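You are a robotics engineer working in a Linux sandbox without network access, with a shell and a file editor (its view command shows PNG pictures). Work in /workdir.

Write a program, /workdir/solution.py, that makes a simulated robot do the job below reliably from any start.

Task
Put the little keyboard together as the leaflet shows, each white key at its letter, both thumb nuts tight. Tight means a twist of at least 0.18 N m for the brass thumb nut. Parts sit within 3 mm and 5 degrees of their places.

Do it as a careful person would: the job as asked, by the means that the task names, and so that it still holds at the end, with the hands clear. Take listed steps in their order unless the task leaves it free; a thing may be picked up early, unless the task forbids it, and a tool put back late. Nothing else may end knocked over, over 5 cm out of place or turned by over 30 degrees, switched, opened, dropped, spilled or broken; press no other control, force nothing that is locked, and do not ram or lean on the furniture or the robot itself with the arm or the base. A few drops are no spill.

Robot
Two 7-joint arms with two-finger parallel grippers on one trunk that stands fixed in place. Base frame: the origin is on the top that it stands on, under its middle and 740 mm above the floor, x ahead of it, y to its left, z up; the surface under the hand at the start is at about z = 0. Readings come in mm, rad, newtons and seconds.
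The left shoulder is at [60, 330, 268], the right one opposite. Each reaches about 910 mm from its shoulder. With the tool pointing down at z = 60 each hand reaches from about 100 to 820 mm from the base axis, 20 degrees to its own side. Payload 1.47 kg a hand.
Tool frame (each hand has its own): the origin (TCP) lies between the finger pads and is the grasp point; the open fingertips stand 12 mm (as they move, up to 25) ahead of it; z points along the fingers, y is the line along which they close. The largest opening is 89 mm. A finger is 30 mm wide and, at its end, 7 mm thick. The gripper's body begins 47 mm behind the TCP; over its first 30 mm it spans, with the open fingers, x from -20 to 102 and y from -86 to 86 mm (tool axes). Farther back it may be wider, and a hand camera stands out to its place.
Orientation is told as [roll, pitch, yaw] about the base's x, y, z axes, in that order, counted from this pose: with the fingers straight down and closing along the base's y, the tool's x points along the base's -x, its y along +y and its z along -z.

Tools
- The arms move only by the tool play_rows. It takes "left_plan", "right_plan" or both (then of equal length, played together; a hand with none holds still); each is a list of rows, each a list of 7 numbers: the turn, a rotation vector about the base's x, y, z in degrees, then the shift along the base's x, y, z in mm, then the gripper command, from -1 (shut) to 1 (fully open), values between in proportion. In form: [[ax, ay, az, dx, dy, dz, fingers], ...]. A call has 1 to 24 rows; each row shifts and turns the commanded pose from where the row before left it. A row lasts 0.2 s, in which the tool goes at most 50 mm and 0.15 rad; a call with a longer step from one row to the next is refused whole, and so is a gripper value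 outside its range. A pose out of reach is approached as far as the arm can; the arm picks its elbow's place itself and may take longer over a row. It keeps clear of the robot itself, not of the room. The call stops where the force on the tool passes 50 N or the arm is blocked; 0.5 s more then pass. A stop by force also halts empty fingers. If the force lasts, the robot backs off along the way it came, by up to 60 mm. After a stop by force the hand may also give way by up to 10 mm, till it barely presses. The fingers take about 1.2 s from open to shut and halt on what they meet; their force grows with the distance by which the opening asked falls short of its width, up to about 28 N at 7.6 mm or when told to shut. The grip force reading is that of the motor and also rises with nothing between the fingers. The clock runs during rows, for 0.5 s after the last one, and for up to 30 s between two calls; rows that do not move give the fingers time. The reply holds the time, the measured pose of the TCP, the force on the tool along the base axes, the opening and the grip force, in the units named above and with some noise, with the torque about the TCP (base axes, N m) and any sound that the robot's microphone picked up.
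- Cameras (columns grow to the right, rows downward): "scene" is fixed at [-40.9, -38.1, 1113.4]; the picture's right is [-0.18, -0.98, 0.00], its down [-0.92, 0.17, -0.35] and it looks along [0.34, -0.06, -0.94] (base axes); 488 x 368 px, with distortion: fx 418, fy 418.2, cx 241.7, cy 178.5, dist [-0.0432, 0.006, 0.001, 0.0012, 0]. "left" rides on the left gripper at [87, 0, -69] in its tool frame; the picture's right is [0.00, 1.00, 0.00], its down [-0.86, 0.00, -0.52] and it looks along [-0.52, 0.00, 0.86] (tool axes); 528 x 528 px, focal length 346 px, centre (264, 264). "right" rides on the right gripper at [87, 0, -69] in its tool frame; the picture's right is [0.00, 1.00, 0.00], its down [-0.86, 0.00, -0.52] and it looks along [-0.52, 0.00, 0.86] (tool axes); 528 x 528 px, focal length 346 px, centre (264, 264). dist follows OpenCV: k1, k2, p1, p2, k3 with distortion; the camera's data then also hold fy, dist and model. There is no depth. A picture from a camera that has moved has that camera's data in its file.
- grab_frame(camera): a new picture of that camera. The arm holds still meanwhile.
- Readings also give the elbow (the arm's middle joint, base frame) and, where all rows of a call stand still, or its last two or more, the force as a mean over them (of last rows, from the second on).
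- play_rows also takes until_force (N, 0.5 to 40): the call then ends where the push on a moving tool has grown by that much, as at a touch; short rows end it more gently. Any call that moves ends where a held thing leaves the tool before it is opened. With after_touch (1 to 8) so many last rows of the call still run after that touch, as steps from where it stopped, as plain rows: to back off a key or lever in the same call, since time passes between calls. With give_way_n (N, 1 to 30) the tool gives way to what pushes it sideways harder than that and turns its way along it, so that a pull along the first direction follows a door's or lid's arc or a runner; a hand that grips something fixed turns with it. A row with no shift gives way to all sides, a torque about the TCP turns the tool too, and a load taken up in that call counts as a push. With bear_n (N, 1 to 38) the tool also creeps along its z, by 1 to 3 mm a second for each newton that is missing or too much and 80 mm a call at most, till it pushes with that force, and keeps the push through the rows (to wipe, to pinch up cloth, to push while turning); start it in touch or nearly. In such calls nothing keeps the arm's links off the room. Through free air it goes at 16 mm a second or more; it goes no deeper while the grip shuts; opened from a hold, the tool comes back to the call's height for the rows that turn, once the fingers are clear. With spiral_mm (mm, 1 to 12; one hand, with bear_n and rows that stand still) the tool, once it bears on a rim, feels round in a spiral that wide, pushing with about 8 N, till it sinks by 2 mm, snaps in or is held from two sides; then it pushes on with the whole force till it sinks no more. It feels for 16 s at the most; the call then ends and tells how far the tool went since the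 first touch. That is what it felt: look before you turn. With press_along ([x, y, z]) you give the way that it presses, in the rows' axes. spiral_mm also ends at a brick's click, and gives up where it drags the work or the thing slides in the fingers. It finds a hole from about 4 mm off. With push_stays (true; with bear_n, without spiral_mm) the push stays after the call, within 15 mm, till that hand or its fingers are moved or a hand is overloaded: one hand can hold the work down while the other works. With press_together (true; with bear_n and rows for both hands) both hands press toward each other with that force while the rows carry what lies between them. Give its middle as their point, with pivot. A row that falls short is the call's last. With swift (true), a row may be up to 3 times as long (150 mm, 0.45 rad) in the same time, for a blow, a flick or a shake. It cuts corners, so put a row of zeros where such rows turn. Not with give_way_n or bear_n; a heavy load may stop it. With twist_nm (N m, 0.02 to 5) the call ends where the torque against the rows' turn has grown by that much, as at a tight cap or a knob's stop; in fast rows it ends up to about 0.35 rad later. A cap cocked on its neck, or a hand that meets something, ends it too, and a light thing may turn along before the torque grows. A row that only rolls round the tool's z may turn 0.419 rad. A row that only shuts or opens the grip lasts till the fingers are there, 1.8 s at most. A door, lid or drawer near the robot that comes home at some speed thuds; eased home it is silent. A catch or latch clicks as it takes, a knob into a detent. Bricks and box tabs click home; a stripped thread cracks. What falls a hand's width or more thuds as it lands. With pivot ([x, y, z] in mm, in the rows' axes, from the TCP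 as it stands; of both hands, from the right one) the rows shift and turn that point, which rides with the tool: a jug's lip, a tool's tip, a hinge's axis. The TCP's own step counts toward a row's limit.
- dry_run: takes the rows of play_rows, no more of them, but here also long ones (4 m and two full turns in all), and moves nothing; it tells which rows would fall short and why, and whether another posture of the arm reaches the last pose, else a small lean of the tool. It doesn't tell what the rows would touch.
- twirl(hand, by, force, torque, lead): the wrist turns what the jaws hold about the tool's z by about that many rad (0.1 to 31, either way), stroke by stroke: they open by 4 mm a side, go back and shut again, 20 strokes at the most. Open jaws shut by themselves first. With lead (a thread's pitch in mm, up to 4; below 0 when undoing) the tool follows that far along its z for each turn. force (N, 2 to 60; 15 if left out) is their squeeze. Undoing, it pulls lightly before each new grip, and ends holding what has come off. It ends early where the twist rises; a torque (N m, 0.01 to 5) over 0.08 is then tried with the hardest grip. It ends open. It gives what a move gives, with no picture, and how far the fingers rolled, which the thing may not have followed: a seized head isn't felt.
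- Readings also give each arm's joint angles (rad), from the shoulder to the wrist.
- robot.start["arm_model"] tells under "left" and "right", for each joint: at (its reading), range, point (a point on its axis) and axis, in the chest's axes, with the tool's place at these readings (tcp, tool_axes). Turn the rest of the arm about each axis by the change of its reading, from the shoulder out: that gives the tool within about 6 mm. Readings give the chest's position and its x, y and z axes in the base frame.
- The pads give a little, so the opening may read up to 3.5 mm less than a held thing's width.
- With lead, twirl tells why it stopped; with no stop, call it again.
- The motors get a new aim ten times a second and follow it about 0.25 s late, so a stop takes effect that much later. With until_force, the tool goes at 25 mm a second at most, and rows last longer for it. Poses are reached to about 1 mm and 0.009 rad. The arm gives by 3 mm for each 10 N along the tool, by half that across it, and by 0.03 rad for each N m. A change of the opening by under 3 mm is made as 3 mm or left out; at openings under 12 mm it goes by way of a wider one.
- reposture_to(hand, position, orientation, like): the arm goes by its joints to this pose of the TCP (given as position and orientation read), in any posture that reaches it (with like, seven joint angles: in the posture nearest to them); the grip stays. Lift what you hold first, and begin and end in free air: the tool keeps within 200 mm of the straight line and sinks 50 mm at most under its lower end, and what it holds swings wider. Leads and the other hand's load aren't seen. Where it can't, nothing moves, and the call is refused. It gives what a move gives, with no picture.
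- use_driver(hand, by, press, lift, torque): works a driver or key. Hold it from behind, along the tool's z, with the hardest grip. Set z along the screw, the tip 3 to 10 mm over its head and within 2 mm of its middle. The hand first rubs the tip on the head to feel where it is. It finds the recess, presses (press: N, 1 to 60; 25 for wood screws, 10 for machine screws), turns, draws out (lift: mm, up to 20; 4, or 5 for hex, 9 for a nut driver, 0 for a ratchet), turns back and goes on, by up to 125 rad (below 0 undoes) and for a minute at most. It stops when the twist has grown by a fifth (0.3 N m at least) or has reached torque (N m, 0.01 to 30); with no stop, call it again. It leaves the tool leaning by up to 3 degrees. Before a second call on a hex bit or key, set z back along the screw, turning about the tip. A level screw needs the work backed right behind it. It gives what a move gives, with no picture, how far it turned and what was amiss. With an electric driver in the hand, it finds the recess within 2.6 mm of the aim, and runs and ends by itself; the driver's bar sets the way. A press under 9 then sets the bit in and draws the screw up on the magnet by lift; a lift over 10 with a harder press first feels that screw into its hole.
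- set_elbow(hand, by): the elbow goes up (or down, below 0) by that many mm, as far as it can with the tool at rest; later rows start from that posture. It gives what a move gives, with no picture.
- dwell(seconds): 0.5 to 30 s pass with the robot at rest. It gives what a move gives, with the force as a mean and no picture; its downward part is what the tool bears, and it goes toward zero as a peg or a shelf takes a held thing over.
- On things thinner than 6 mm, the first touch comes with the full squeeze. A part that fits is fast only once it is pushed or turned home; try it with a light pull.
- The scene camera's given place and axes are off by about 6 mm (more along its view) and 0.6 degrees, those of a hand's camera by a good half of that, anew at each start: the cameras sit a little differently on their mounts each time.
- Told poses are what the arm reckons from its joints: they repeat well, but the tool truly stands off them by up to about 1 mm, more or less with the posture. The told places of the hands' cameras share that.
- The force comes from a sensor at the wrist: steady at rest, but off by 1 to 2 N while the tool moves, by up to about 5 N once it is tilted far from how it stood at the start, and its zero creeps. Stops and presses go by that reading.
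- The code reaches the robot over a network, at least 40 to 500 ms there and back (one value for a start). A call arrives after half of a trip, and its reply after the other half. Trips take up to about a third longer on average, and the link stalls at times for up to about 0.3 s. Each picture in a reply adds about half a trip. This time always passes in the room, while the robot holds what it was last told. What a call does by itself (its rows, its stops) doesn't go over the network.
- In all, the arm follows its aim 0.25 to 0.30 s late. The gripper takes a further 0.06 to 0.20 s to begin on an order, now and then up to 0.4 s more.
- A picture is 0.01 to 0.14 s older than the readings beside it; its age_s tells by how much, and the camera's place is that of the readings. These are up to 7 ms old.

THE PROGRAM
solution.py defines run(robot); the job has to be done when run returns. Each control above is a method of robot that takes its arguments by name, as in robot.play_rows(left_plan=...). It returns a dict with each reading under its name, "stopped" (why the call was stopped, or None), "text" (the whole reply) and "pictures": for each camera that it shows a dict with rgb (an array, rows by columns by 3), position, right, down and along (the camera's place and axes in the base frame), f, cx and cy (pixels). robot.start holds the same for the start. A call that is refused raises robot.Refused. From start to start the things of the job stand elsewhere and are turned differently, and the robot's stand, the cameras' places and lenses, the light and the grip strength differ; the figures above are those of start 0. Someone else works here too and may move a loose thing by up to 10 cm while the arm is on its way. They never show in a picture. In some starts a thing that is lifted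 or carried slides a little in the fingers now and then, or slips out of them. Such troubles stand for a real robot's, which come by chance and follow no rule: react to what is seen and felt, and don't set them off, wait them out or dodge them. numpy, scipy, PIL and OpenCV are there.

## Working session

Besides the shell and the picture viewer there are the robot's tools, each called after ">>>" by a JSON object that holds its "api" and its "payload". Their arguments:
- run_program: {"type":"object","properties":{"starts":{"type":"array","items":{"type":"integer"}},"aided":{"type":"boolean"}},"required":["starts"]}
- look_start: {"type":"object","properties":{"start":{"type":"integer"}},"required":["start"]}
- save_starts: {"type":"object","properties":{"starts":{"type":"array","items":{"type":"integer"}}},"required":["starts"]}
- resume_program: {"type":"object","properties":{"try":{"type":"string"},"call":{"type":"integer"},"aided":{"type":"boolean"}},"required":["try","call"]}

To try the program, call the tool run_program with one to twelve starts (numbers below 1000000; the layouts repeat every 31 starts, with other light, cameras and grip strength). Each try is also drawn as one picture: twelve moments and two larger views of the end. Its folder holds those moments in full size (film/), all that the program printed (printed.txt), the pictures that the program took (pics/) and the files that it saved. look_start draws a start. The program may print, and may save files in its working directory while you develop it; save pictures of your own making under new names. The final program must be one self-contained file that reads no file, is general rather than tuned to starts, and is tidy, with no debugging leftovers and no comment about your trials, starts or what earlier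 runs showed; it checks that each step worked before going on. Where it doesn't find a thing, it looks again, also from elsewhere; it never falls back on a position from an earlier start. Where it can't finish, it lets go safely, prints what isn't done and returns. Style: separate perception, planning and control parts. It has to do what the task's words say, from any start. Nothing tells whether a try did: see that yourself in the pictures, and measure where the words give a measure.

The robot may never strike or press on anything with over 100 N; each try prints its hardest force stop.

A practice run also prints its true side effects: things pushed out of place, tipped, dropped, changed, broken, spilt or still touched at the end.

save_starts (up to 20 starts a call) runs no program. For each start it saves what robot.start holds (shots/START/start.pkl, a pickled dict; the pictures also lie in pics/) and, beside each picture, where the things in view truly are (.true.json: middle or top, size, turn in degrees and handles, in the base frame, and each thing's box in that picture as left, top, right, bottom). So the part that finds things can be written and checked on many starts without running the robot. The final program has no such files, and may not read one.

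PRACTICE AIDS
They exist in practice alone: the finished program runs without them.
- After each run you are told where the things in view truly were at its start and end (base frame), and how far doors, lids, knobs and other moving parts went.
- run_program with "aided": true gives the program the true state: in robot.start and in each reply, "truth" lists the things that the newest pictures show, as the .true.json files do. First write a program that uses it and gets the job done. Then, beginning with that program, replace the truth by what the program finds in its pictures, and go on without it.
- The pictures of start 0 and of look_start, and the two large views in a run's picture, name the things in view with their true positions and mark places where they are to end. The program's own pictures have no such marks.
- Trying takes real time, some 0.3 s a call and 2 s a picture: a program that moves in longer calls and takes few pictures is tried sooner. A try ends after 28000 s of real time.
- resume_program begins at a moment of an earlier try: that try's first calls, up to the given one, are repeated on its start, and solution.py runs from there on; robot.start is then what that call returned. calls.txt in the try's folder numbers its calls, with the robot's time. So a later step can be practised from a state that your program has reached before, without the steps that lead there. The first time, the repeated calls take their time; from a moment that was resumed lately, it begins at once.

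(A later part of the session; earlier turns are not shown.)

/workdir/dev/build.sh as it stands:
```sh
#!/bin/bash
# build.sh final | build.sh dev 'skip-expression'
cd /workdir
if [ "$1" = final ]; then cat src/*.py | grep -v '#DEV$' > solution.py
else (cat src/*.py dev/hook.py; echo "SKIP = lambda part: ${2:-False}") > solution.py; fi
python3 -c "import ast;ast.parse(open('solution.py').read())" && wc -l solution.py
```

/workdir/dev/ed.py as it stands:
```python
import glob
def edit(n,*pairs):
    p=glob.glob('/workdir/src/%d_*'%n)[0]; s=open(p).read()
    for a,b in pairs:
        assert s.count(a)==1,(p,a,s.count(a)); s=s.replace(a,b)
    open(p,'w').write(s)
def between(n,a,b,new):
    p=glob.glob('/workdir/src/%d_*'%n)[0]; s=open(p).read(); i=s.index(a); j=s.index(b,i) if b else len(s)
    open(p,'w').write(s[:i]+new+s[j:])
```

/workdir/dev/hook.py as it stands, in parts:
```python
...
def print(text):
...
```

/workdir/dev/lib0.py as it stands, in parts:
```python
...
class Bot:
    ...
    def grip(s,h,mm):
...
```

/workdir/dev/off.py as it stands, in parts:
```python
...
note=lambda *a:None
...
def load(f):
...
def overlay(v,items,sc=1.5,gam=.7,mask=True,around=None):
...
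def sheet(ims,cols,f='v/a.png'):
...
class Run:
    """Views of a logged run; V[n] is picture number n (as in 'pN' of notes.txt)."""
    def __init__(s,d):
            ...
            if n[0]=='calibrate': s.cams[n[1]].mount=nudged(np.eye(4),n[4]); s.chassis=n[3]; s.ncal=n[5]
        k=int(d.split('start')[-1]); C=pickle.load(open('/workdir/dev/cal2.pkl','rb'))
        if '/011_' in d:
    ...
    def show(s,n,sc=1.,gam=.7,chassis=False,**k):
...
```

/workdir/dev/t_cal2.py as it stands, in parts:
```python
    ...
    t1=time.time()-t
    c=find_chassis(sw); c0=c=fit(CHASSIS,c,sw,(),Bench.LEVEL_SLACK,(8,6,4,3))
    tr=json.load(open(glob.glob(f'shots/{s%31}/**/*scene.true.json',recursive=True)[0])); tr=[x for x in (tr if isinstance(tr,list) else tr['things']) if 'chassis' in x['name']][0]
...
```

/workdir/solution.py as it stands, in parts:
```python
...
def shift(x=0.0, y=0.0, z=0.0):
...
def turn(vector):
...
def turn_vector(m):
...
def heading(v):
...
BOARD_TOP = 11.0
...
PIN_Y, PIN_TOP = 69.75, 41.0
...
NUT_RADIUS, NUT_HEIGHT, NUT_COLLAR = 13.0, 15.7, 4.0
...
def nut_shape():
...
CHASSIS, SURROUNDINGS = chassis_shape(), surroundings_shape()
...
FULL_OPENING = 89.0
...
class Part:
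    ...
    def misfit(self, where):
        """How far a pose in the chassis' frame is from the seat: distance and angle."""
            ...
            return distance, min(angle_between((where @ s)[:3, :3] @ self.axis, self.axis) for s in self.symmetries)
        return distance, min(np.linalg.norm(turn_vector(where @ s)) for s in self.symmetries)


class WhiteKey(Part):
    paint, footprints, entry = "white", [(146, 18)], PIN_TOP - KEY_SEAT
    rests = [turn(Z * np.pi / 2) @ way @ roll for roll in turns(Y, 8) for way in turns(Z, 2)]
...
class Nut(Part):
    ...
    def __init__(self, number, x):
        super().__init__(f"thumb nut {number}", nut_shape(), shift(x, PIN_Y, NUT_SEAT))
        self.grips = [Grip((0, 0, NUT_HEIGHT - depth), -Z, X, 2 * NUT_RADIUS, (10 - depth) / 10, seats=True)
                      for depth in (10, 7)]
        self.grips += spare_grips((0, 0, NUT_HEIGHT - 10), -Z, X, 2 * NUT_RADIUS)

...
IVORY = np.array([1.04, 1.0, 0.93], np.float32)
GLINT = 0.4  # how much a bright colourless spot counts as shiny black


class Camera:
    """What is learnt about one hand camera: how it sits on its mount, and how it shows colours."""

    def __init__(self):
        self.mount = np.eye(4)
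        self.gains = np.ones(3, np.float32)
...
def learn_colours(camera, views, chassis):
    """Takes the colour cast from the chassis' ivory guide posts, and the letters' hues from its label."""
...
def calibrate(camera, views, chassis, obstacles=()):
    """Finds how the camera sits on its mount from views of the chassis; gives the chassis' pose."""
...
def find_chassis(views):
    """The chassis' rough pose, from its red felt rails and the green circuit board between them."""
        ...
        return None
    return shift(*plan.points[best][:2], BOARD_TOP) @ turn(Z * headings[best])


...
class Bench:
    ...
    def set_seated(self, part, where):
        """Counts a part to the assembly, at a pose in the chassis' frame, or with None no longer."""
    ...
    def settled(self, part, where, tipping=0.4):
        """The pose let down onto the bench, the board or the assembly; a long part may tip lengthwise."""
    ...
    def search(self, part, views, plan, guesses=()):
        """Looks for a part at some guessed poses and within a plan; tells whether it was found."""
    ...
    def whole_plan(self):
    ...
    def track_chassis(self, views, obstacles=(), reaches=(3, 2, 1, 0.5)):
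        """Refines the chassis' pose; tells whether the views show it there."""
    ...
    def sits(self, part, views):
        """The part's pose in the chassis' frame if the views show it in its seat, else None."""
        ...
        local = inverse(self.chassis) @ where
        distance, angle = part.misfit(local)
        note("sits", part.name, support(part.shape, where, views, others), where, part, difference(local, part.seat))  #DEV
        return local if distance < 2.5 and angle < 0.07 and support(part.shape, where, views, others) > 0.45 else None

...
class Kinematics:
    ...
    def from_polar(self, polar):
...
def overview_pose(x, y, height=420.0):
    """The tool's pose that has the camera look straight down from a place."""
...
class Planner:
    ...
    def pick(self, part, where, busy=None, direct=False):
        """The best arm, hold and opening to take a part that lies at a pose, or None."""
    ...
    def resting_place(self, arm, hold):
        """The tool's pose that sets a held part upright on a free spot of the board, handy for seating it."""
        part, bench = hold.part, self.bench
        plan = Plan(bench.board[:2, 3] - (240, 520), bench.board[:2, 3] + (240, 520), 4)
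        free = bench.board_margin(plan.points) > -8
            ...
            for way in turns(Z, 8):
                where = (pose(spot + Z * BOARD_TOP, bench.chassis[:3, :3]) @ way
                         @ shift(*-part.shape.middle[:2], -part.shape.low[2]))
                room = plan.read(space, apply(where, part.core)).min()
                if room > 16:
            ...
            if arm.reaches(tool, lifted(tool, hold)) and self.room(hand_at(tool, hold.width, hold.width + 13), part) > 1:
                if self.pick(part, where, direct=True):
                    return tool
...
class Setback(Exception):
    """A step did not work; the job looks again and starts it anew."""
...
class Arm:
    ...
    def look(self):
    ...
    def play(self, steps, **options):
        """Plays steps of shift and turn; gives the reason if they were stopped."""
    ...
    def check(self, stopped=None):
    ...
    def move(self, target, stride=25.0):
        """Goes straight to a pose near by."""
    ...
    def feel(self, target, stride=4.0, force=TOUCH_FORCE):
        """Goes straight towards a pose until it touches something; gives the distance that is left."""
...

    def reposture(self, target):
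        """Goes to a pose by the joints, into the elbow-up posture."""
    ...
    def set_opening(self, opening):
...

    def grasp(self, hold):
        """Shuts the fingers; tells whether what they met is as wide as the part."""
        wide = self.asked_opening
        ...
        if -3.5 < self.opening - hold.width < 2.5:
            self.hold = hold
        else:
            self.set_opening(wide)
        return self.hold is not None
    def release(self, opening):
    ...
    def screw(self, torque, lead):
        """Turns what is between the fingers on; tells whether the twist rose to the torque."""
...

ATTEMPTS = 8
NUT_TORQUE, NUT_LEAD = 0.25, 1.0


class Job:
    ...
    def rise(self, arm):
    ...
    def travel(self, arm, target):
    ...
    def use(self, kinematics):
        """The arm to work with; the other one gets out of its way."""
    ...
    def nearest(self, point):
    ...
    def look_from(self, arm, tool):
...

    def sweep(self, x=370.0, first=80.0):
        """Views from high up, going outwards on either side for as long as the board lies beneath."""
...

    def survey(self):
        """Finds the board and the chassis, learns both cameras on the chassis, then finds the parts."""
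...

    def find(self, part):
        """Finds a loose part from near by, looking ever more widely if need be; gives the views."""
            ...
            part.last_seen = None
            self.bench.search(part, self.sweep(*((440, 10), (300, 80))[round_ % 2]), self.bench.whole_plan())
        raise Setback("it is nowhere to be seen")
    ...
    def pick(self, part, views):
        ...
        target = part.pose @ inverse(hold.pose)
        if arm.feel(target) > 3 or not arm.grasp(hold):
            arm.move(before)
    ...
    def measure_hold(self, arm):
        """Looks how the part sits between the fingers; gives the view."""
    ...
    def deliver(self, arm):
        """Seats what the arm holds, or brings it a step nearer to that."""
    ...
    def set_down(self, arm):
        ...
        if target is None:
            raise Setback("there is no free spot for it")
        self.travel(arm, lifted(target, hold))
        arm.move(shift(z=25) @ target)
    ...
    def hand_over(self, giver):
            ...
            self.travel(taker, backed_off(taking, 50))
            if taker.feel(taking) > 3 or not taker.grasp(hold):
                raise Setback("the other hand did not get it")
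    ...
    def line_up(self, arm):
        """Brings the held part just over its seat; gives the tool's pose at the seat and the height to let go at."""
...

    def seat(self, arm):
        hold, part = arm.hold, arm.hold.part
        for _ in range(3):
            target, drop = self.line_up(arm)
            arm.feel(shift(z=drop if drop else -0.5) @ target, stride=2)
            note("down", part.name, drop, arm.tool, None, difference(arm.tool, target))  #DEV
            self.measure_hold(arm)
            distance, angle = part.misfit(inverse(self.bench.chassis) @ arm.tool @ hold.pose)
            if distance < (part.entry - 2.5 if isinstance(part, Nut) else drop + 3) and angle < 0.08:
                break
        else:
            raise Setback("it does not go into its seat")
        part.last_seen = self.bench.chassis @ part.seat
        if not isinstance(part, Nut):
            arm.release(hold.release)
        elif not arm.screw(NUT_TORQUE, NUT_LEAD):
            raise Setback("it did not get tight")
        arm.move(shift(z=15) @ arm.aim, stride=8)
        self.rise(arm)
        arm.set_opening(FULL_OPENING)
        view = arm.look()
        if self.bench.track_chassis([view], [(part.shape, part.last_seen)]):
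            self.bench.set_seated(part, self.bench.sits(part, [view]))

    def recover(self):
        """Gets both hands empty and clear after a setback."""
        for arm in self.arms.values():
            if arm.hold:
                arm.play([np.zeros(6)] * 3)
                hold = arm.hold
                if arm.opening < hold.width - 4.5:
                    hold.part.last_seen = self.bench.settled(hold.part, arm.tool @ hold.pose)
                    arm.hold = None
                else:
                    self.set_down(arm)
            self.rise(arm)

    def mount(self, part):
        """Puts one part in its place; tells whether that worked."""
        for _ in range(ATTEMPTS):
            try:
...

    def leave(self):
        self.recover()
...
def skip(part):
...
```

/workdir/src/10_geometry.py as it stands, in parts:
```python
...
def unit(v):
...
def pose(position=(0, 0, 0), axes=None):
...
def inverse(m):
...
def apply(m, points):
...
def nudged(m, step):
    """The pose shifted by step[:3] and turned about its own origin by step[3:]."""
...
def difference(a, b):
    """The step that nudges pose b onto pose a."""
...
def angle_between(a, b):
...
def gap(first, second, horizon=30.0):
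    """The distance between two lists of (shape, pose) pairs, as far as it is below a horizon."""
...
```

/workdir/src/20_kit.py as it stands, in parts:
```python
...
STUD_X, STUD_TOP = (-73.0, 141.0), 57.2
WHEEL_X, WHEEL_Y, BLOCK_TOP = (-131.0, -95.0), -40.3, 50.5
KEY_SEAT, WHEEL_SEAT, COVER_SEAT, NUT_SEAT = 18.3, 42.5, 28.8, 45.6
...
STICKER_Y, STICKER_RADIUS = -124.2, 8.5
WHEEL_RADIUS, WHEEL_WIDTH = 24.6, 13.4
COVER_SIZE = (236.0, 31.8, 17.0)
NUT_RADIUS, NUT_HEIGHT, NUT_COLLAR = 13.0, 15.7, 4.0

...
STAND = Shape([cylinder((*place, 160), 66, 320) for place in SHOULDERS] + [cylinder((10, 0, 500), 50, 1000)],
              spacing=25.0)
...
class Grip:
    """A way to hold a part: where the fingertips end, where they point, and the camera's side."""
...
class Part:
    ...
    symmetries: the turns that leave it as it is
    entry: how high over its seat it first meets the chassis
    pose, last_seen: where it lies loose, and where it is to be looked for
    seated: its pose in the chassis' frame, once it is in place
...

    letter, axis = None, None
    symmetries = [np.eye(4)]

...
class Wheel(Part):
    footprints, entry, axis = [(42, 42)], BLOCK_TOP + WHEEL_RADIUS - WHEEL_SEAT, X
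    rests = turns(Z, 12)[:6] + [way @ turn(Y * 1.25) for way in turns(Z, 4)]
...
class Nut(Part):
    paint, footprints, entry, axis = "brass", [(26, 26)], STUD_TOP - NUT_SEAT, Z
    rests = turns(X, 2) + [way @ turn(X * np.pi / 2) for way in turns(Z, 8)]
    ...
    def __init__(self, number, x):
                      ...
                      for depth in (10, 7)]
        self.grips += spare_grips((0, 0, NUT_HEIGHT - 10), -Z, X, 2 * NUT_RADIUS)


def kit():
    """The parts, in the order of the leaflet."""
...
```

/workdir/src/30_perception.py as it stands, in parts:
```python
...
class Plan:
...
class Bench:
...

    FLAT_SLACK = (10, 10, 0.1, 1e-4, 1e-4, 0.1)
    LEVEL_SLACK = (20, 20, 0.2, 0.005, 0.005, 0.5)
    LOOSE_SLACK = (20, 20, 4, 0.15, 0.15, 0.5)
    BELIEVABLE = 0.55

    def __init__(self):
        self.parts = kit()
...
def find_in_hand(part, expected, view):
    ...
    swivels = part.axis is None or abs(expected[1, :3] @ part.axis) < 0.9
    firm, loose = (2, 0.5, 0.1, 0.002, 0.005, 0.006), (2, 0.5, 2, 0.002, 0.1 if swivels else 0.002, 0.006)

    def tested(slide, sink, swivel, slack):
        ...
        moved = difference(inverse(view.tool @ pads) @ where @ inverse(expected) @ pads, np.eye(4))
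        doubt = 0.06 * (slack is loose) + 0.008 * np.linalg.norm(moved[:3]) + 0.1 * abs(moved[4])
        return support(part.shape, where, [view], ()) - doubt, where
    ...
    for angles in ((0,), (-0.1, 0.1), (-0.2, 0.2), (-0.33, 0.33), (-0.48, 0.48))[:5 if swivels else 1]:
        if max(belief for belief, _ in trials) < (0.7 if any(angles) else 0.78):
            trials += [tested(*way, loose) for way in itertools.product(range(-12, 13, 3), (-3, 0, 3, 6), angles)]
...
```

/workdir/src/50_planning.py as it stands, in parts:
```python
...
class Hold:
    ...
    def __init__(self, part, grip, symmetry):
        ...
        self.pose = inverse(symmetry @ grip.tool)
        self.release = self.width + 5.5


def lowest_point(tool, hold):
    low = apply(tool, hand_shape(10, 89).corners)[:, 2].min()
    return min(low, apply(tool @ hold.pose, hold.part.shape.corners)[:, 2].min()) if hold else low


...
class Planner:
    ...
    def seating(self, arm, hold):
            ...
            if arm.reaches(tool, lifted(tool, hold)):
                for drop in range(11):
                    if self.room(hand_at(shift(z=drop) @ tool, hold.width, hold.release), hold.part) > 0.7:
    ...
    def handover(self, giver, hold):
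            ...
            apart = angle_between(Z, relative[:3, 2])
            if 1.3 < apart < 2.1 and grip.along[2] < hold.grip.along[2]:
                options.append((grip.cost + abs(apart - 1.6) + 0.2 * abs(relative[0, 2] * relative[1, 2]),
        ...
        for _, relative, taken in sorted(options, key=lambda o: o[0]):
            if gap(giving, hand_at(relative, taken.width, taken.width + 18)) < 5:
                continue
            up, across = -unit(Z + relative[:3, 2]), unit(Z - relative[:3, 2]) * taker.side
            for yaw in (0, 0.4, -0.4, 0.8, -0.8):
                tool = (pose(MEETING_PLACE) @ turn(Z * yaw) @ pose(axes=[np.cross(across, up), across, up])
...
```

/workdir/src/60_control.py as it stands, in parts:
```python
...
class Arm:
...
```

```bash
cd /workdir
cat > dev/t9.py <<'E'
exec(open('dev/off.py').read())
RR={s:Run(s) for s in (133,136)}; ims=[]
for s,n,name,exp,nom in pickle.load(open('dev/hand.pkl','rb')):
    if (s,n) in ((133,163),(136,78),(136,120)):
        v=RR[s][n]; p=PART[name]
        if 'nut' in name: exp=nom
        W=fit(p.shape,v.tool@exp,[v],(),(2,.5,.1,.002,.005,.006),(2,1.2,.7,.5),v.tool[:3,:3]); print(support(p.shape,W,[v],()))
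        ims.append(overlay(v,[(p.shape,W)],{163:6,78:2,120:3.5}[n],.6,False,around=(apply(W,p.shape.middle),640)))
sheet(ims,3)
E
python3 dev/t9.py; grep -E "black key 1|pitch" runs/011_start136/notes.txt | cut -c1-130 | head -24
```

```text
0.6789652312240271
0.6686694134484212
0.702099632388027
  #34 p15 search black key 1 0.81 [413.2, -553.5, 24.4] yaw 157.0 tilt 1.5
  #34 p15 search pitch wheel 0.85 [305.9, -453.1, 37.0] yaw 53.7 tilt 0.8
  #239 p76 search black key 1 0.81 [413.1, -552.8, 26.7] yaw 157.0 tilt 0.6
  #243 p77 still black key 1 0.63 [413.8, -553.1, 28.4] yaw 157.4 tilt 1.7
  #245 p77 grasp black key 1 11.20 [419.4, -541.8, 58.9] yaw -112.8 tilt 178.2
  #249 p78 inhand black key 1 0.63 [419.0, -62.0, 114.5] yaw -89.9 tilt 1.2 d [-1.8, -0.2, 0.5] [0, 16, -4]
  #251 p79 inhand black key 1 0.66 [416.4, -61.6, 78.0] yaw -90.1 tilt 6.5 d [-0.5, -0.3, -8.0] [1, 117, -5]
  #253 p79 down black key 1 3.00 [414.4, -60.9, 83.3] yaw -0.6 tilt 172.3 d [-0.3, 0.9, 9.8] [-2, 2, 1]
  #254 p80 inhand black key 1 0.85 [420.0, -61.0, 49.9] yaw -90.4 tilt 6.3 d [0.8, 0.3, 8.9] [0, -107, 5]
  #257 p81 inhand black key 1 0.88 [418.3, -62.1, 115.3] yaw -90.6 tilt 0.5 d [-0.6, 0.4, 0.5] [0, -10, 6]
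  #259 p82 inhand black key 1 0.91 [419.0, -62.5, 75.5] yaw -90.2 tilt 0.4 d [0.0, 0.1, 0.1] [0, 7, 1]
  #261 p82 down black key 1 0.00 [410.1, -61.7, 76.9] yaw -0.0 tilt 178.6 d [0.0, 0.3, -0.7] [0, 1, -2]
  #262 p83 inhand black key 1 0.86 [418.9, -61.8, 43.9] yaw -90.1 tilt 0.1 d [0.1, -0.1, -0.2] [0, 3, -2]
  #267 p84 sits black key 1 0.88 [419.4, -62.2, 44.3] yaw -90.0 tilt 0.9 d [0.1, 0.4, -0.2] [2, -15, 2]
  #375 p117 search pitch wheel 0.86 [305.2, -452.4, 36.8] yaw 54.0 tilt 0.4
  #379 p118 still pitch wheel 0.56 [305.3, -452.3, 36.9] yaw 53.9 tilt 0.8
  #381 p118 grasp pitch wheel 13.90 [305.7, -451.8, 71.5] yaw -36.2 tilt 179.0
  #385 p119 inhand pitch wheel 0.73 [353.3, 30.2, 124.9] yaw 90.1 tilt 0.0 d [0.3, -0.0, -0.6] [0, 0, -1]
  #387 p120 inhand pitch wheel 0.64 [353.5, 30.1, 95.6] yaw 89.5 tilt 4.7 d [-0.3, -0.0, -0.2] [0, 80, 0]
  #389 p120 down pitch wheel 1.00 [355.9, 29.9, 89.3] yaw -0.5 tilt 175.3 d [0.1, -0.4, 1.3] [0, 2, -1]
  #390 p121 inhand pitch wheel 0.70 [342.0, 30.1, 53.0] yaw 89.6 tilt 4.7 d [-11.0, 0.0, 3.1] [0, -80, 0]
  #393 p122 inhand pitch wheel 0.69 [364.0, 30.0, 130.1] yaw 89.6 tilt 19.8 d [10.9, -0.0, -5.8] [0, -350, 0]
  #395 p123 inhand pitch wheel 0.69 [353.1, 30.5, 92.5] yaw 89.9 tilt 35.1 d [0.2, -0.0, 3.1] [0, -350, 0]
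  #397 p123 down pitch wheel 1.00 [356.3, 30.0, 89.9] yaw -0.2 tilt 175.0 d [0.4, -0.1, 1.5] [-1, 3, 2]
```

View /workdir/v/a.png

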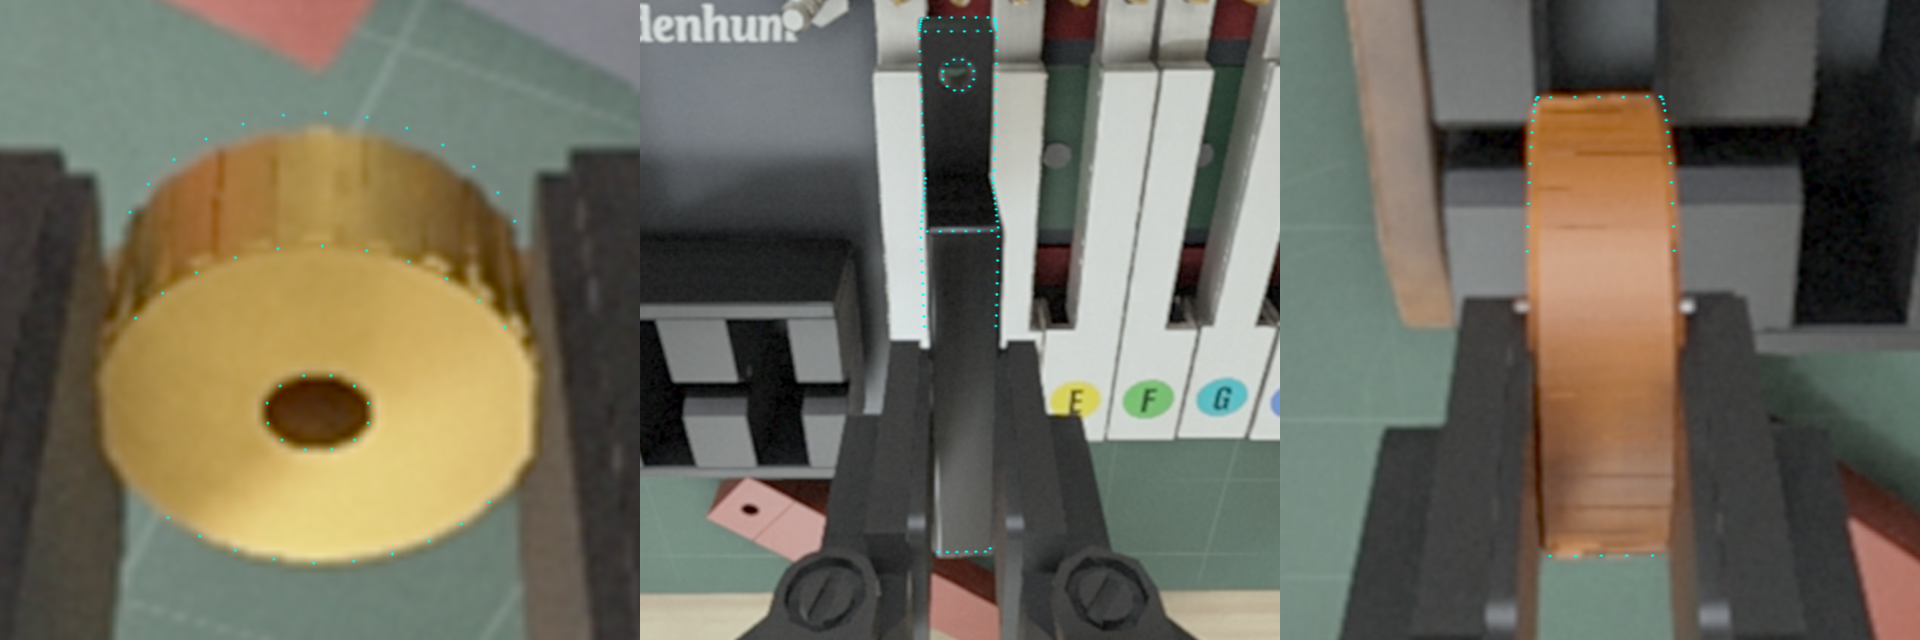

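```bash
cd /workdir && cat > /tmp/e.py <<'E'
import sys; sys.path.insert(0,'/workdir/dev')
from ed import *
edit(20,('13.0, 15.7, 4.0','13.0, 15.7, 5.1'),('24.6, 13.4','24.6, 13.8'))
edit(30,('(2, 0.5, 0.1, 0.002, 0.005, 0.006), (2, 0.5, 2, 0.002, 0.1 if','(2, 0.5, 0.1, 0.02, 0.005, 0.006), (2, 0.5, 2, 0.02, 0.1 if'),
('0.06 * (slack is loose) + 0.008 *','0.09 * (slack is loose) + 0.01 *'),('(0.7 if any(angles) else 0.78)','(0.67 if any(angles) else 0.72)'))
E
python3 /tmp/e.py; python3 dev/t_hand3.py
cat > dev/t10.py <<'E'
exec(open('dev/off.py').read())
R=Run(136); b=Bench(); b.chassis=R.chassis; b.board=find_board([R[n] for n in range(1,R.ncal+1) if R[n].eye[2]>380])
K=[Kinematics(R.start,n) for n in('left','right')]; P=Planner(b,K); part=b.parts[14]
where=[x for x in R.notes if x[1]==part.name and x[5]==142][0][3]; print(where.round(2), b.board[:3,3])
arm=K[1]; import collections; C=collections.Counter()
for sy,g in itertools.product(part.symmetries,part.grips):
    tool=where@sy@g.tool; hold=Hold(part,g,sy)
    if lean(tool)>1: continue
    r=tuple(int(arm.reaches(t)) for t in (tool, backed_off(tool, APPROACH), lifted(backed_off(tool, APPROACH)), lifted(tool, hold)))
    C[r]+=1
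    if r[0]: 
        o,room=P.grasp_opening(part,tool,hold.width)
        if room>-6: print(r,arm.polar(tool).round(2),round(room,1),round(gap(hand_at(tool,o,o),[(STAND,np.eye(4))]),1),P.handover(arm,hold) is not None)
print(C)
sheet([R.show(141),R.show(142)],2)
E
python3 dev/t10.py
```

```text
MOVED 133 103 black key 4 [-0.82  0.    0.74  0.02 -0.01 -0.  ]
133 108 black key 4 [1.48 3.88 0.  ] [ 0.53 -3.91  0.  ]
MOVED 133 124 pitch wheel [-0.11 -0.12  1.09  0.   -0.   -0.  ]
133 143 modulation wheel [4.26 4.31 0.15] [-4.9  -4.45 -0.15]
133 164 thumb nut 1 [4.74 2.11 0.04] [-1.38  1.36 -0.01]
MOVED 136 78 black key 1 [-0.16 -1.07  0.61  0.03 -0.02 -0.  ]
136 131 pitch wheel [-1.49  2.1   0.07] [ 1.98 -2.02 -0.07]
145 66 white key F [-5.07  2.44 -0.11] [ 0.59 -3.04  0.02]
5 36 8.003902673721313
[[   0.34    0.3     0.89  117.08]
 [  -0.11    0.95   -0.28 -441.3 ]
 [  -0.93    0.      0.36   15.55]
 [   0.      0.      0.      1.  ]] [361. -99.   0.]
(1, 1, 1, 1) [ -1.19 132.79  36.63   0.52   0.44  -0.29] -0.1 25.9 False
(1, 1, 1, 1) [ -1.17 133.77  37.89   0.36   0.47   3.07] -5.7 -5.7 False
(1, 1, 1, 1) [ -1.17 133.77  37.89   0.36   0.47  -0.07] 2.3 30.0 False
(1, 1, 1, 1) [ -1.14 133.89  38.98   0.2    0.46   0.14] 4.9 30.0 False
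(1, 1, 1, 1) [ -1.11 133.14  39.82   0.04   0.42   0.35] 7.9 26.5 False
(1, 1, 1, 1) [ -1.09 131.57  40.34  -0.1    0.34   0.55] 11.0 19.3 False
(1, 1, 1, 1) [ -1.19 132.79  36.63   0.52   0.44  -0.29] -0.1 25.9 False
(1, 1, 1, 1) [ -1.17 133.77  37.89   0.36   0.47  -0.07] 2.3 30.0 False
(1, 1, 1, 1) [ -1.17 133.77  37.89   0.36   0.47   3.07] -5.7 -5.7 False
(1, 1, 1, 1) [ -1.14 133.89  38.98   0.2    0.46   0.14] 4.9 30.0 False
(1, 1, 1, 1) [ -1.11 133.14  39.82   0.04   0.42   0.35] 7.9 26.5 False
(1, 1, 1, 1) [ -1.09 131.57  40.34  -0.1    0.34   0.55] 11.0 19.3 False
Counter({(0, 0, 0, 0): 160, (1, 1, 1, 1): 26, (0, 0, 1, 1): 24, (0, 0, 1, 0): 4, (1, 1, 0, 0): 4, (1, 1, 1, 0): 2})
```

View /workdir/v/a.png

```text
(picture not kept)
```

```bash
cd /workdir && cat > dev/t11.py <<'E'
exec(open('dev/off.py').read())
R=Run(136); b=Bench(); b.chassis=R.chassis; b.board=find_board([R[n] for n in range(1,R.ncal+1) if R[n].eye[2]>380])
K=[Kinematics(R.start,n) for n in('left','right')]; P=Planner(b,K)
for i in (7,0,8,14,15,16):
  part=b.parts[i]; out={}
  for g in part.grips:
    if g.along[2]<0: continue
    for arm in K[1:]:
        t=time.time(); h=P.handover(arm,Hold(part,g,np.eye(4)))
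        out.setdefault(tuple(g.along.astype(int).tolist()),[]).append('-' if h is None else 'S' if h[2].grip.seats else 'r' if h[2].grip.along[2]<0 else 'h')
  print(part.name,{k:''.join(v) for k,v in out.items()})
part=b.parts[14]
for g in part.grips[1:]:
    hold=Hold(part,g,np.eye(4)); giving=hand_at(np.eye(4),hold.width,hold.width+13); o=[]
    for sy in part.symmetries:
        rel=hold.pose@sy@part.grips[0].tool
        o.append((round(gap(giving,hand_at(rel,13.8,31.8))),round(angle_between(Z,rel[:3,2]),1)))
    print(round(g.cost,2),sorted(o)[::-1][:6])
E
python3 dev/t11.py
```

```text
white key C' {(0, 0, 1): 'hhhhrhhhrhhhhhhhhhrh', (-1, 0, 0): 'SSS-SSSSSrSSS-SSSSSrSSS-SSSSSS', (1, 0, 0): 'rrr-rrSrSrrrr-rrSrSrrrr-rrSrSS'}
white key C {(0, 0, 1): 'hhhhrhhhrhhhhhhhhhrh', (-1, 0, 0): 'SSS-SSSSSSSSSSSSSSSSSSSSSSSSSS', (1, 0, 0): 'rrr-rrSrSrrrr-rrSrSrrrr-rrSrSS'}
black key 1 {(0, 0, 1): 'hhhhrhrhrh', (-1, 0, 0): 'SrS-SSSrS-SSrS-rrr-r', (1, 0, 0): 'rr--rrSrS-rrrS-rrr-S'}
modulation wheel {(-1, 0, 0): 'SSS--SSS--'}
hinge cover {(0, 0, 1): 'hhhhrhhhrh', (0, -1, 0): 'SSSSSSSSSS', (0, 1, 0): 'SSSSSSSrSr'}
thumb nut 1 {}
0.5 [(9, 1.6), (9, 1.6), (8, 1.6), (8, 1.6), (5, 1.6), (5, 1.6)]
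0.85 [(9, 1.9), (9, 1.9), (5, 1.9), (5, 1.9), (5, 1.9), (5, 1.9)]
0.85 [(10, 1.9), (9, 1.9), (9, 1.2), (9, 1.2), (5, 1.9), (5, 1.9)]
1.2 [(9, 2.3), (9, 2.3), (6, 2.2), (6, 2.2), (6, 2.2), (6, 2.2)]
1.2 [(10, 2.3), (9, 2.3), (6, 2.2), (6, 2.2), (6, 2.2), (6, 2.2)]
0.5 [(10, 1.6), (9, 1.6), (8, 1.6), (8, 1.6), (5, 1.6), (5, 1.6)]
0.85 [(10, 1.9), (9, 1.9), (5, 1.9), (5, 1.9), (5, 1.9), (5, 1.9)]
0.85 [(10, 1.2), (9, 1.9), (9, 1.9), (9, 1.2), (5, 1.9), (5, 1.9)]
1.2 [(10, 2.3), (9, 2.3), (6, 2.2), (6, 2.2), (6, 2.2), (6, 2.2)]
1.2 [(9, 2.3), (9, 2.3), (6, 2.2), (6, 2.2), (6, 2.2), (6, 2.2)]
```

```bash
cd /workdir && cat > /tmp/e.py <<'E'
import sys; sys.path.insert(0,'/workdir/dev')
from ed import *
edit(20,('''        self.grips += spare_grips((0, 0, NUT_HEIGHT - 10), -Z, X, 2 * NUT_RADIUS)
''','''        self.grips += spare_grips((0, 0, NUT_HEIGHT - 10), -Z, X, 2 * NUT_RADIUS)
        self.grips += [Grip((0, 0, 4), Z, X, 14, 0.5), Grip((0, -4, -11), -Y, Z, 14, 0.5),
                       Grip((0, -4, -11), -Y, -Z, 14, 0.5)]
'''),
('''    entry: how high over its seat it first meets the chassis
''','''    entry, leeway: how high over its seat it first meets the chassis, and from how far it finds its own way
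'''),
('    letter, axis = None, None\n','    letter, axis, leeway = None, None, 3.5\n'),
('footprints, entry, axis = [(42, 42)], BLOCK_TOP + WHEEL_RADIUS - WHEEL_SEAT, X','footprints, entry, leeway, axis = [(42, 42)], BLOCK_TOP + WHEEL_RADIUS - WHEEL_SEAT, 7.0, X'),
('paint, footprints, entry, axis = "brass", [(26, 26)], STUD_TOP - NUT_SEAT, Z','paint, footprints, entry, leeway, axis = "brass", [(26, 26)], STUD_TOP - NUT_SEAT, 9.0, Z'))
edit(50,('if 1.3 < apart < 2.1 and','if apart > 1.3 and'),
('taken.width + 18)) < 5:','taken.width + 18)) < 4:'),
('''            up, across = -unit(Z + relative[:3, 2]), unit(Z - relative[:3, 2]) * taker.side
''','''            across = unit(Z - relative[:3, 2]) * taker.side
            up = 0.1 * (X + relative[:3, 0]) - Z - relative[:3, 2]
            up = unit(up - across * (up @ across))
'''),
('for drop in range(11):','for drop in range(13):'),
('''        self.release = self.width + 5.5
''','''        self.release = self.width + 5.5

    def take(self, local):
        """Notes where the part stood in the tool frame as the pads closed on it and centred it."""
        off = difference(local @ inverse(self.pose), np.eye(4))
        self.pose = nudged(np.eye(4), off * (1, 0, 1, 0, 1, 0)) @ self.pose
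'''))
E
python3 /tmp/e.py; python3 dev/t11.py | head -6; python3 - <<'E'
exec(open('/workdir/dev/off.py').read())
R=Run(136); b=Bench(); b.chassis=R.chassis; b.board=find_board([R[n] for n in range(1,R.ncal+1) if R[n].eye[2]>380])
K=[Kinematics(R.start,n) for n in('left','right')]; P=Planner(b,K)
print(K[0].low,K[0].high)
for i,gs in ((14,(1,4,5)),(16,(-3,-2))):
    part=b.parts[i]
    for g in gs:
        x=P.handover(K[1],Hold(part,part.grips[g],np.eye(4)))
        if x: print(part.name,K[1].solve(x[0]).round(1),K[0].solve(x[1]).round(1),x[0][:3,2].round(2),x[1][:3,2].round(2))
E
```

```text
white key C' {(0, 0, 1): 'hhhhShhhShhhhhShhhSh', (-1, 0, 0): 'SSS-SSSSSrSSS-SSSSSSSSS-SSSSSS', (1, 0, 0): 'rSr-SrSrSrrSr-SrSrSSrSr-SrSrSS'}
white key C {(0, 0, 1): 'hhhhShhhShhhhhhhhhrh', (-1, 0, 0): 'SSSSSSSSSSSSSSSSSSSSSSSSSSSSSS', (1, 0, 0): 'rSr-SrSrSrrSr-SrSrSSrSr-SrSrSS'}
black key 1 {(0, 0, 1): 'hhhhShhhSh', (-1, 0, 0): 'SrS-SSSrS-SSrS-rrr-r', (1, 0, 0): 'rrr-SrSrS-rSrS-rrr-S'}
modulation wheel {(-1, 0, 0): 'SSSSSSSSSS'}
hinge cover {(0, 0, 1): 'hhhhShhhSh', (0, -1, 0): 'SSSSSSSSSS', (0, 1, 0): 'SSSSSSSrSr'}
thumb nut 1 {(0, 0, 1): 'S', (0, -1, 0): 'SS'}
[-3.05433 -2.02458 -3.05433 -0.05236 -3.05433 -1.65806 -3.05433] [3.05433 2.05949 3.05433 3.15905 3.05433 3.10669 3.05433]
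modulation wheel [ 0.6 -0.2  0.   2.5  1.2  0.7 -1.9] [ 0.5 -0.2  0.   2.5  1.1  0.7 -0.3] [ 0.05  0.71 -0.71] [ 0.05 -0.71 -0.71]
modulation wheel [ 0.4 -0.1  0.   2.6  1.6  1.   0.6] [ 0.3 -0.1  0.   2.6  1.6  1.  -0.9] [ 0.06  0.91 -0.42] [ 0.06 -0.91 -0.42]
modulation wheel [ 0.4 -0.1  0.   2.6  1.6  1.  -2.5] [ 0.3 -0.1  0.   2.6  1.6  1.  -0.9] [ 0.04  0.91 -0.42] [ 0.04 -0.91 -0.42]
thumb nut 1 [ 0.2  0.2  0.   2.5  1.7  1.5 -2.7] [ 0.2  0.2  0.   2.5  1.7  1.5 -2.7] [0. 1. 0.] [ 0. -1.  0.]
thumb nut 1 [ 0.5 -0.2  0.   2.4  1.1  0.8 -1.8] [ 0.5 -0.2  0.   2.4  1.   0.9 -2.8] [-0.04  0.71 -0.71] [-0.04 -0.71 -0.71]
```

```bash
cd /workdir && cat > /tmp/e.py <<'E'
import sys; sys.path.insert(0,'/workdir/dev')
from ed import *
edit(20,('''        return distance, min(np.linalg.norm(turn_vector(where @ s)) for s in self.symmetries)
''','''        return distance, min(np.linalg.norm(turn_vector(where @ s)) for s in self.symmetries)

    def fits(self, where, distance=2.5, angle=0.07):
        return bool(np.less(self.misfit(where), (distance, angle)).all())
'''),
('''        super().__init__(f"thumb nut {number}", nut_shape(), shift(x, PIN_Y, NUT_SEAT))
''','''        super().__init__(f"thumb nut {number}", nut_shape(), shift(x, PIN_Y, NUT_SEAT))
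        self.needs_turning = True
'''),
('    letter, axis, leeway = None, None, 3.5\n','    letter, axis, leeway, needs_turning = None, None, 3.5, False\n'))
edit(30,('''        distance, angle = part.misfit(local)
''',''),('local if distance < 2.5 and angle < 0.07 and support','local if part.fits(local) and support'))
edit(50,('''sets a held part upright on a free spot of the board, handy for seating it."""
        part, bench = hold.part, self.bench
''','''sets a held part on a free spot of the board, handy for seating it."""
        part, bench, down = hold.part, self.bench, hold.grip.along
        rest = turn(unit(np.cross(down, -Z) + 1e-6 * Y) * angle_between(down, -Z)) @ pose(-part.shape.middle)
        rest = shift(z=-apply(rest, part.shape.corners)[:, 2].min()) @ rest
'''),
('''                where = (pose(spot + Z * BOARD_TOP, bench.chassis[:3, :3]) @ way
                         @ shift(*-part.shape.middle[:2], -part.shape.low[2]))
''','''                where = pose(spot + Z * BOARD_TOP, bench.chassis[:3, :3]) @ way @ rest
'''),('if self.pick(part, where, direct=True):','if self.pick(part, where, direct=down[2] < 0):'))
edit(60,('''    def grasp(self, hold):
        """Shuts the fingers; tells whether what they met is as wide as the part."""''','''    def grasp(self, hold, where):
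        """Shuts the fingers on a part at a pose; tells whether what they met is as wide as the part."""'''),
('''            self.hold = hold
        else:''','''            self.hold = hold
            hold.take(inverse(self.tool) @ where)
        else:'''),
('''    def reposture(self, target):''','''    def feel_for_hole(self):
        """Rubs what it holds round in a spiral until it sinks."""
        self.play([np.zeros(6)] * 2, bear_n=6, spiral_mm=5)
        note("spiral", self.link.readings["text"][:300], self.opening, self.tool)  #DEV
        self.aim, self.aim_weight = self.tool, 0
        self.check()

    def reposture(self, target):'''))
between(70,'    def survey(self):','    def find(self, part):','''    def learn_camera(self, arm, views):
        """Looks at the chassis from several sides to learn an arm's camera; tells whether the views agree."""
        bearing, radius = arm.kinematics.polar(self.bench.chassis)[:2]
        views = [view for view in views if view.camera is arm.camera]
        for height, spin in ((200, 0), (135, -1.8), (135, 0), (135, 1.8)):
            tool = arm.kinematics.from_polar([bearing, min(radius, 620), height, 0, 0, spin])
            views.append(self.look_from(arm, tool))
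        chassis, error = calibrate(arm.camera, views, self.bench.chassis)
        note("calibrate", arm.name, error, chassis, None, difference(arm.camera.mount, np.eye(4)))  #DEV
        if error > 0.65:
            return False
        self.bench.chassis = chassis
        learn_colours(arm.camera, views, chassis)
        return True

    def survey(self):
        """Finds the board and the chassis, learns both cameras on the chassis, then finds the parts."""
        bench = self.bench
        for arm in sorted(self.arms.values(), key=lambda a: -a.tool[1, 3] * a.kinematics.side):
            arm.reposture(arm.kinematics.from_polar([0.3 * arm.kinematics.side, 280, 330, 0, 0, 0]))
        for track in SWEEPS:
            views = self.sweep(*track)
            for arm in self.arms.values():
                find_fingers(arm.camera, [view for view in views if view.camera is arm.camera])
            bench.chassis, bench.board = find_chassis(views), find_board(views)
            if bench.chassis is not None and all(self.learn_camera(self.use(k), views) for k in reversed(self.arms)):
                break
        else:
            raise Setback("the chassis is nowhere to be seen")
        bench.board = find_board(views)
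        for part in bench.parts:
            bench.search(part, views, bench.whole_plan())

''')
edit(30,('''    return shift(*plan.points[best][:2], BOARD_TOP) @ turn(Z * headings[best])
''','''    rough = shift(*plan.points[best][:2], BOARD_TOP) @ turn(Z * headings[best])
    return fit(CHASSIS, rough, views, (), FLAT_SLACK, (8, 6, 4, 3))
'''),
('''    FLAT_SLACK = (10, 10, 0.1, 1e-4, 1e-4, 0.1)
    LEVEL_SLACK = (20, 20, 0.2, 0.005, 0.005, 0.5)
    LOOSE_SLACK = (20, 20, 4, 0.15, 0.15, 0.5)
    BELIEVABLE = 0.55

''',''),
('''counts as shiny black
''','''counts as shiny black

# How far a fit may shift and turn a thing that lies flat, is kept level, or is left free.
FLAT_SLACK = (10, 10, 0.1, 1e-4, 1e-4, 0.1)
LEVEL_SLACK = (20, 20, 0.2, 0.005, 0.005, 0.5)
LOOSE_SLACK = (20, 20, 4, 0.15, 0.15, 0.5)
BELIEVABLE = 0.55
'''))
edit(70,('def sweep(self, x=370.0, first=80.0):','def sweep(self, x, first):'),
('ATTEMPTS = 8\n','ATTEMPTS = 8\nSWEEPS = ((370, 80), (440, 10), (300, 80))  # where rows of views from high up begin\n'),
('self.sweep(*((440, 10), (300, 80))[round_ % 2])','self.sweep(*SWEEPS[1 + round_ % 2])'),
('not arm.grasp(hold):','not arm.grasp(hold, part.pose):'),
('not taker.grasp(hold):','not taker.grasp(hold, taking @ hold.pose):'),
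('''            raise Setback("there is no free spot for it")
''','''            target = self.bench.settled(hold.part, arm.tool @ hold.pose, 0) @ inverse(hold.pose)
'''))
between(70,'    def seat(self, arm):','    def recover(self):','''    def seat(self, arm):
        hold, part = arm.hold, arm.hold.part
        for _ in range(3):
            target, drop = self.line_up(arm)
            if arm.feel(shift(z=drop or -0.5) @ target, stride=2) > part.leeway and part.needs_turning:
                arm.feel_for_hole()
            note("down", part.name, drop, arm.tool, None, difference(arm.tool, target))  #DEV
            self.measure_hold(arm)
            local = inverse(self.bench.chassis) @ arm.tool @ hold.pose
            if part.fits(local, drop + part.leeway, 0.08):
                break
        else:
            raise Setback("it does not go into its seat")
        part.last_seen = self.bench.chassis @ part.seat
        arm.release(hold.release)
        if part.needs_turning:
            self.tighten(arm, part, local)
        self.confirm(arm, part)

    def tighten(self, arm, nut, local):
        """Centres the open hand on a nut that sits on its stud, and turns it tight."""
        height = np.clip(local[2, 3] - NUT_SEAT, 0, NUT_THREAD)
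        target = (pose(apply(self.bench.chassis @ nut.seat, Z * height)) @ turn(Z * heading(arm.aim[:3, 0]))
                  @ nut.grips[0].tool)
        arm.set_opening(2 * NUT_RADIUS + 10)
        if np.linalg.norm(difference(target, arm.aim)[:3]) > 20:
            self.travel(arm, lifted(target))
        if arm.feel(target) > 3 or not arm.screw(NUT_TORQUE, NUT_LEAD):
            raise Setback("it did not get tight")
        nut.needs_turning = False

    def confirm(self, arm, part):
        """Takes the hand off a part and looks whether it sits."""
        arm.move(shift(z=15) @ arm.aim, stride=8)
        self.rise(arm)
        arm.set_opening(FULL_OPENING)
        view = arm.look()
        if self.bench.track_chassis([view], [(part.shape, part.last_seen)]):
            self.bench.set_seated(part, self.bench.sits(part, [view]))

''')
between(70,'    def mount(self, part):','    def leave(self):','''    def advance(self, part):
        """Looks where a part is, and does what is to be done with it next."""
        views = self.find(part)
        local = inverse(self.bench.chassis) @ part.pose
        if part.needs_turning and part.fits(local, part.leeway, 0.15):
            self.tighten(self.arms[self.busy], part, local)
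            self.confirm(self.arms[self.busy], part)
        elif part.fits(local):
            self.bench.set_seated(part, local)
        elif isinstance(part, Nut) and not part.needs_turning:
            part.needs_turning = True
        else:
            self.deliver(self.pick(part, views))

    def mount(self, part):
        """Puts one part in its place, starting anew after each setback."""
        if skip(part): return  #DEV
        for _ in range(ATTEMPTS):
            if part.seated is None:
                try:
                    self.recover()
                    self.advance(part)
                except Setback as setback:
                    print(f"{part.name}: {setback}")
        if part.seated is None:
            raise Setback(f"the {part.name} could not be put in its place")

    def inspect(self):
        """Looks over all that has been seated; what does not sit counts as loose again."""
        bench = self.bench
        arm = self.use(self.nearest(bench.chassis[:3, 3]))
        views = [self.look_from(arm, overview_pose(*apply(bench.chassis, (x, 0, 0))[:2], 300)) for x in (-70, 70)]
        if not bench.track_chassis(views):
            raise Setback("the chassis is no longer where it was")
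        for part in bench.parts:
            if part.seated is not None and bench.sits(part, views) is None:
                part.last_seen = bench.chassis @ part.seated
                bench.set_seated(part, None)

    def assemble(self):
        self.survey()
        parts = self.bench.parts
        for stage in ([part for part in parts if not isinstance(part, (Cover, Nut))], parts):
            for part in stage:
                self.mount(part)
            self.inspect()

''')
edit(20,('NUT_RADIUS, NUT_HEIGHT, NUT_COLLAR = 13.0, 15.7, 5.1','NUT_RADIUS, NUT_HEIGHT, NUT_COLLAR, NUT_THREAD = 13.0, 15.7, 5.1, 6.1'))
E
python3 /tmp/e.py; sed -i -E 's/self\.(FLAT_SLACK|LEVEL_SLACK|LOOSE_SLACK|BELIEVABLE)/\1/g' src/30_*.py; sed -i 's/Bench.LEVEL_SLACK/LEVEL_SLACK/' dev/t_cal2.py; dev/build.sh dev; python3 -m pyflakes solution.py 2>&1 | head; python3 dev/t_find.py 4 12 21 2>&1 | cut -c1-110 | awk '{print}' | head -30
python3 - <<'E'
exec(open('/workdir/dev/off.py').read())
import json
R=Run(136); K=[Kinematics(R.start,n) for n in('left','right')]; S=set()
for s in range(31):
    tr=json.load(open(glob.glob(f'/workdir/shots/{s}/**/*scene.true.json',recursive=True)[0])); tr=[x for x in (tr if isinstance(tr,list) else tr['things']) if 'chassis' in x['name']][0]
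    C=shift(*tr['centre'][:2],11)@turn(Z*np.radians(tr['yaw'])); k=min(K,key=lambda k:np.hypot(*(C[:3,3]-k.shoulder)[:2]))
    S.add((tuple(tr['centre'][:2]),k.reaches(*[overview_pose(*apply(C,(x,0,0))[:2],300) for x in(-70,70)])))
print(S)
E
```

```text
1887 solution.py
python3.13: No module named pyflakes
[0.99 1.   1.02] [  4.  29.  49. 114. 184. 221. 279. 335.]
[0.98 1.   1.04] [  5.  29.  52. 112. 187. 224. 274. 330.]
4 [409. 150.] 0.0 0.7
  white key C      0.84 [-0.2  0.6  1.3] yaw -0 tilt 0/0 2.4s
  white key D      0.87 [0.2 0.9 0.9] yaw 0 tilt 2/0 1.6s
  white key E      0.86 [-0.   1.1  0.8] yaw 0 tilt 1/0 1.7s
  white key F      0.86 [ 0.1  0.8 -0.7] yaw -0 tilt 1/0 1.6s
  white key G      0.87 [0.3 0.7 1.6] yaw -0 tilt 2/0 1.3s
  white key A      0.89 [0.  0.9 0.7] yaw -0 tilt 2/0 1.7s
  white key B      0.88 [0.3 0.9 0.9] yaw -0 tilt 0/0 1.3s
  white key C'     0.91 [-0.1  0.7  0.1] yaw 0 tilt 7/6 1.8s
  black key 1      0.76 [-2.4 -0.5 -0.5] yaw -2 tilt 4/0 2.4s
  black key 2      0.79 [-2.1 -1.1 -0.2] yaw -2 tilt 4/0 2.1s
  black key 3      0.73 [-1.3 -1.2  0.2] yaw -1 tilt 3/0 2.6s
  black key 4      0.72 [-3.9 -0.1  3.3] yaw -6 tilt 100/99 2.7s
  black key 5      0.69 [-0.7 -1.2 -1.4] yaw -1 tilt 1/0 2.3s
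  pitch wheel      0.82 [-1.8  1.4  0.8] yaw -1 tilt 0/0 0.7s
  modulation wheel 0.81 [-0.8  1.1  1.3] yaw -2 tilt 69/103 0.6s
  hinge cover      0.86 [-0.7  0.9 -1.5] yaw 0 tilt 6/6 1.5s
  thumb nut 1      0.72 ? 1.0s
  thumb nut 2      0.70 ? 0.6s
[0.94 1.   1.12] [  4.  28.  48. 114. 187. 224. 281. 336.]
[0.94 1.   1.09] [  5.  29.  51. 112. 187. 223. 279. 333.]
12 [361. -99.] 0.0 0.7
  white key C      0.77 [-1.   1.1 -0.6] yaw -0 tilt 1/0 2.4s
  white key D      0.90 [-1.   1.5  2.7] yaw 0 tilt 0/0 1.3s
  white key E      0.84 [-0.5  1.6 -0.9] yaw -0 tilt 1/0 1.8s
  white key F      0.96 [-2.3  0.9 -0. ] yaw 1 tilt 0/0 1.1s
  white key G      0.74 [-2.   1.7 -3.4] yaw 0 tilt 1/0 2.7s
  white key A      0.81 [-1.1  0.6 -0.3] yaw 0 tilt 1/0 1.7s
{((395.0, -100.0), True), ((445.0, -150.0), True), ((445.0, -250.0), True), ((443.0, 134.0), True), ((480.0, -35.0), True), ((445.0, 50.0), True), ((445.0, 200.0), True), ((445.0, 100.0), True), ((480.0, -157.0), True), ((445.0, 150.0), True), ((445.0, -50.0), True)}
```

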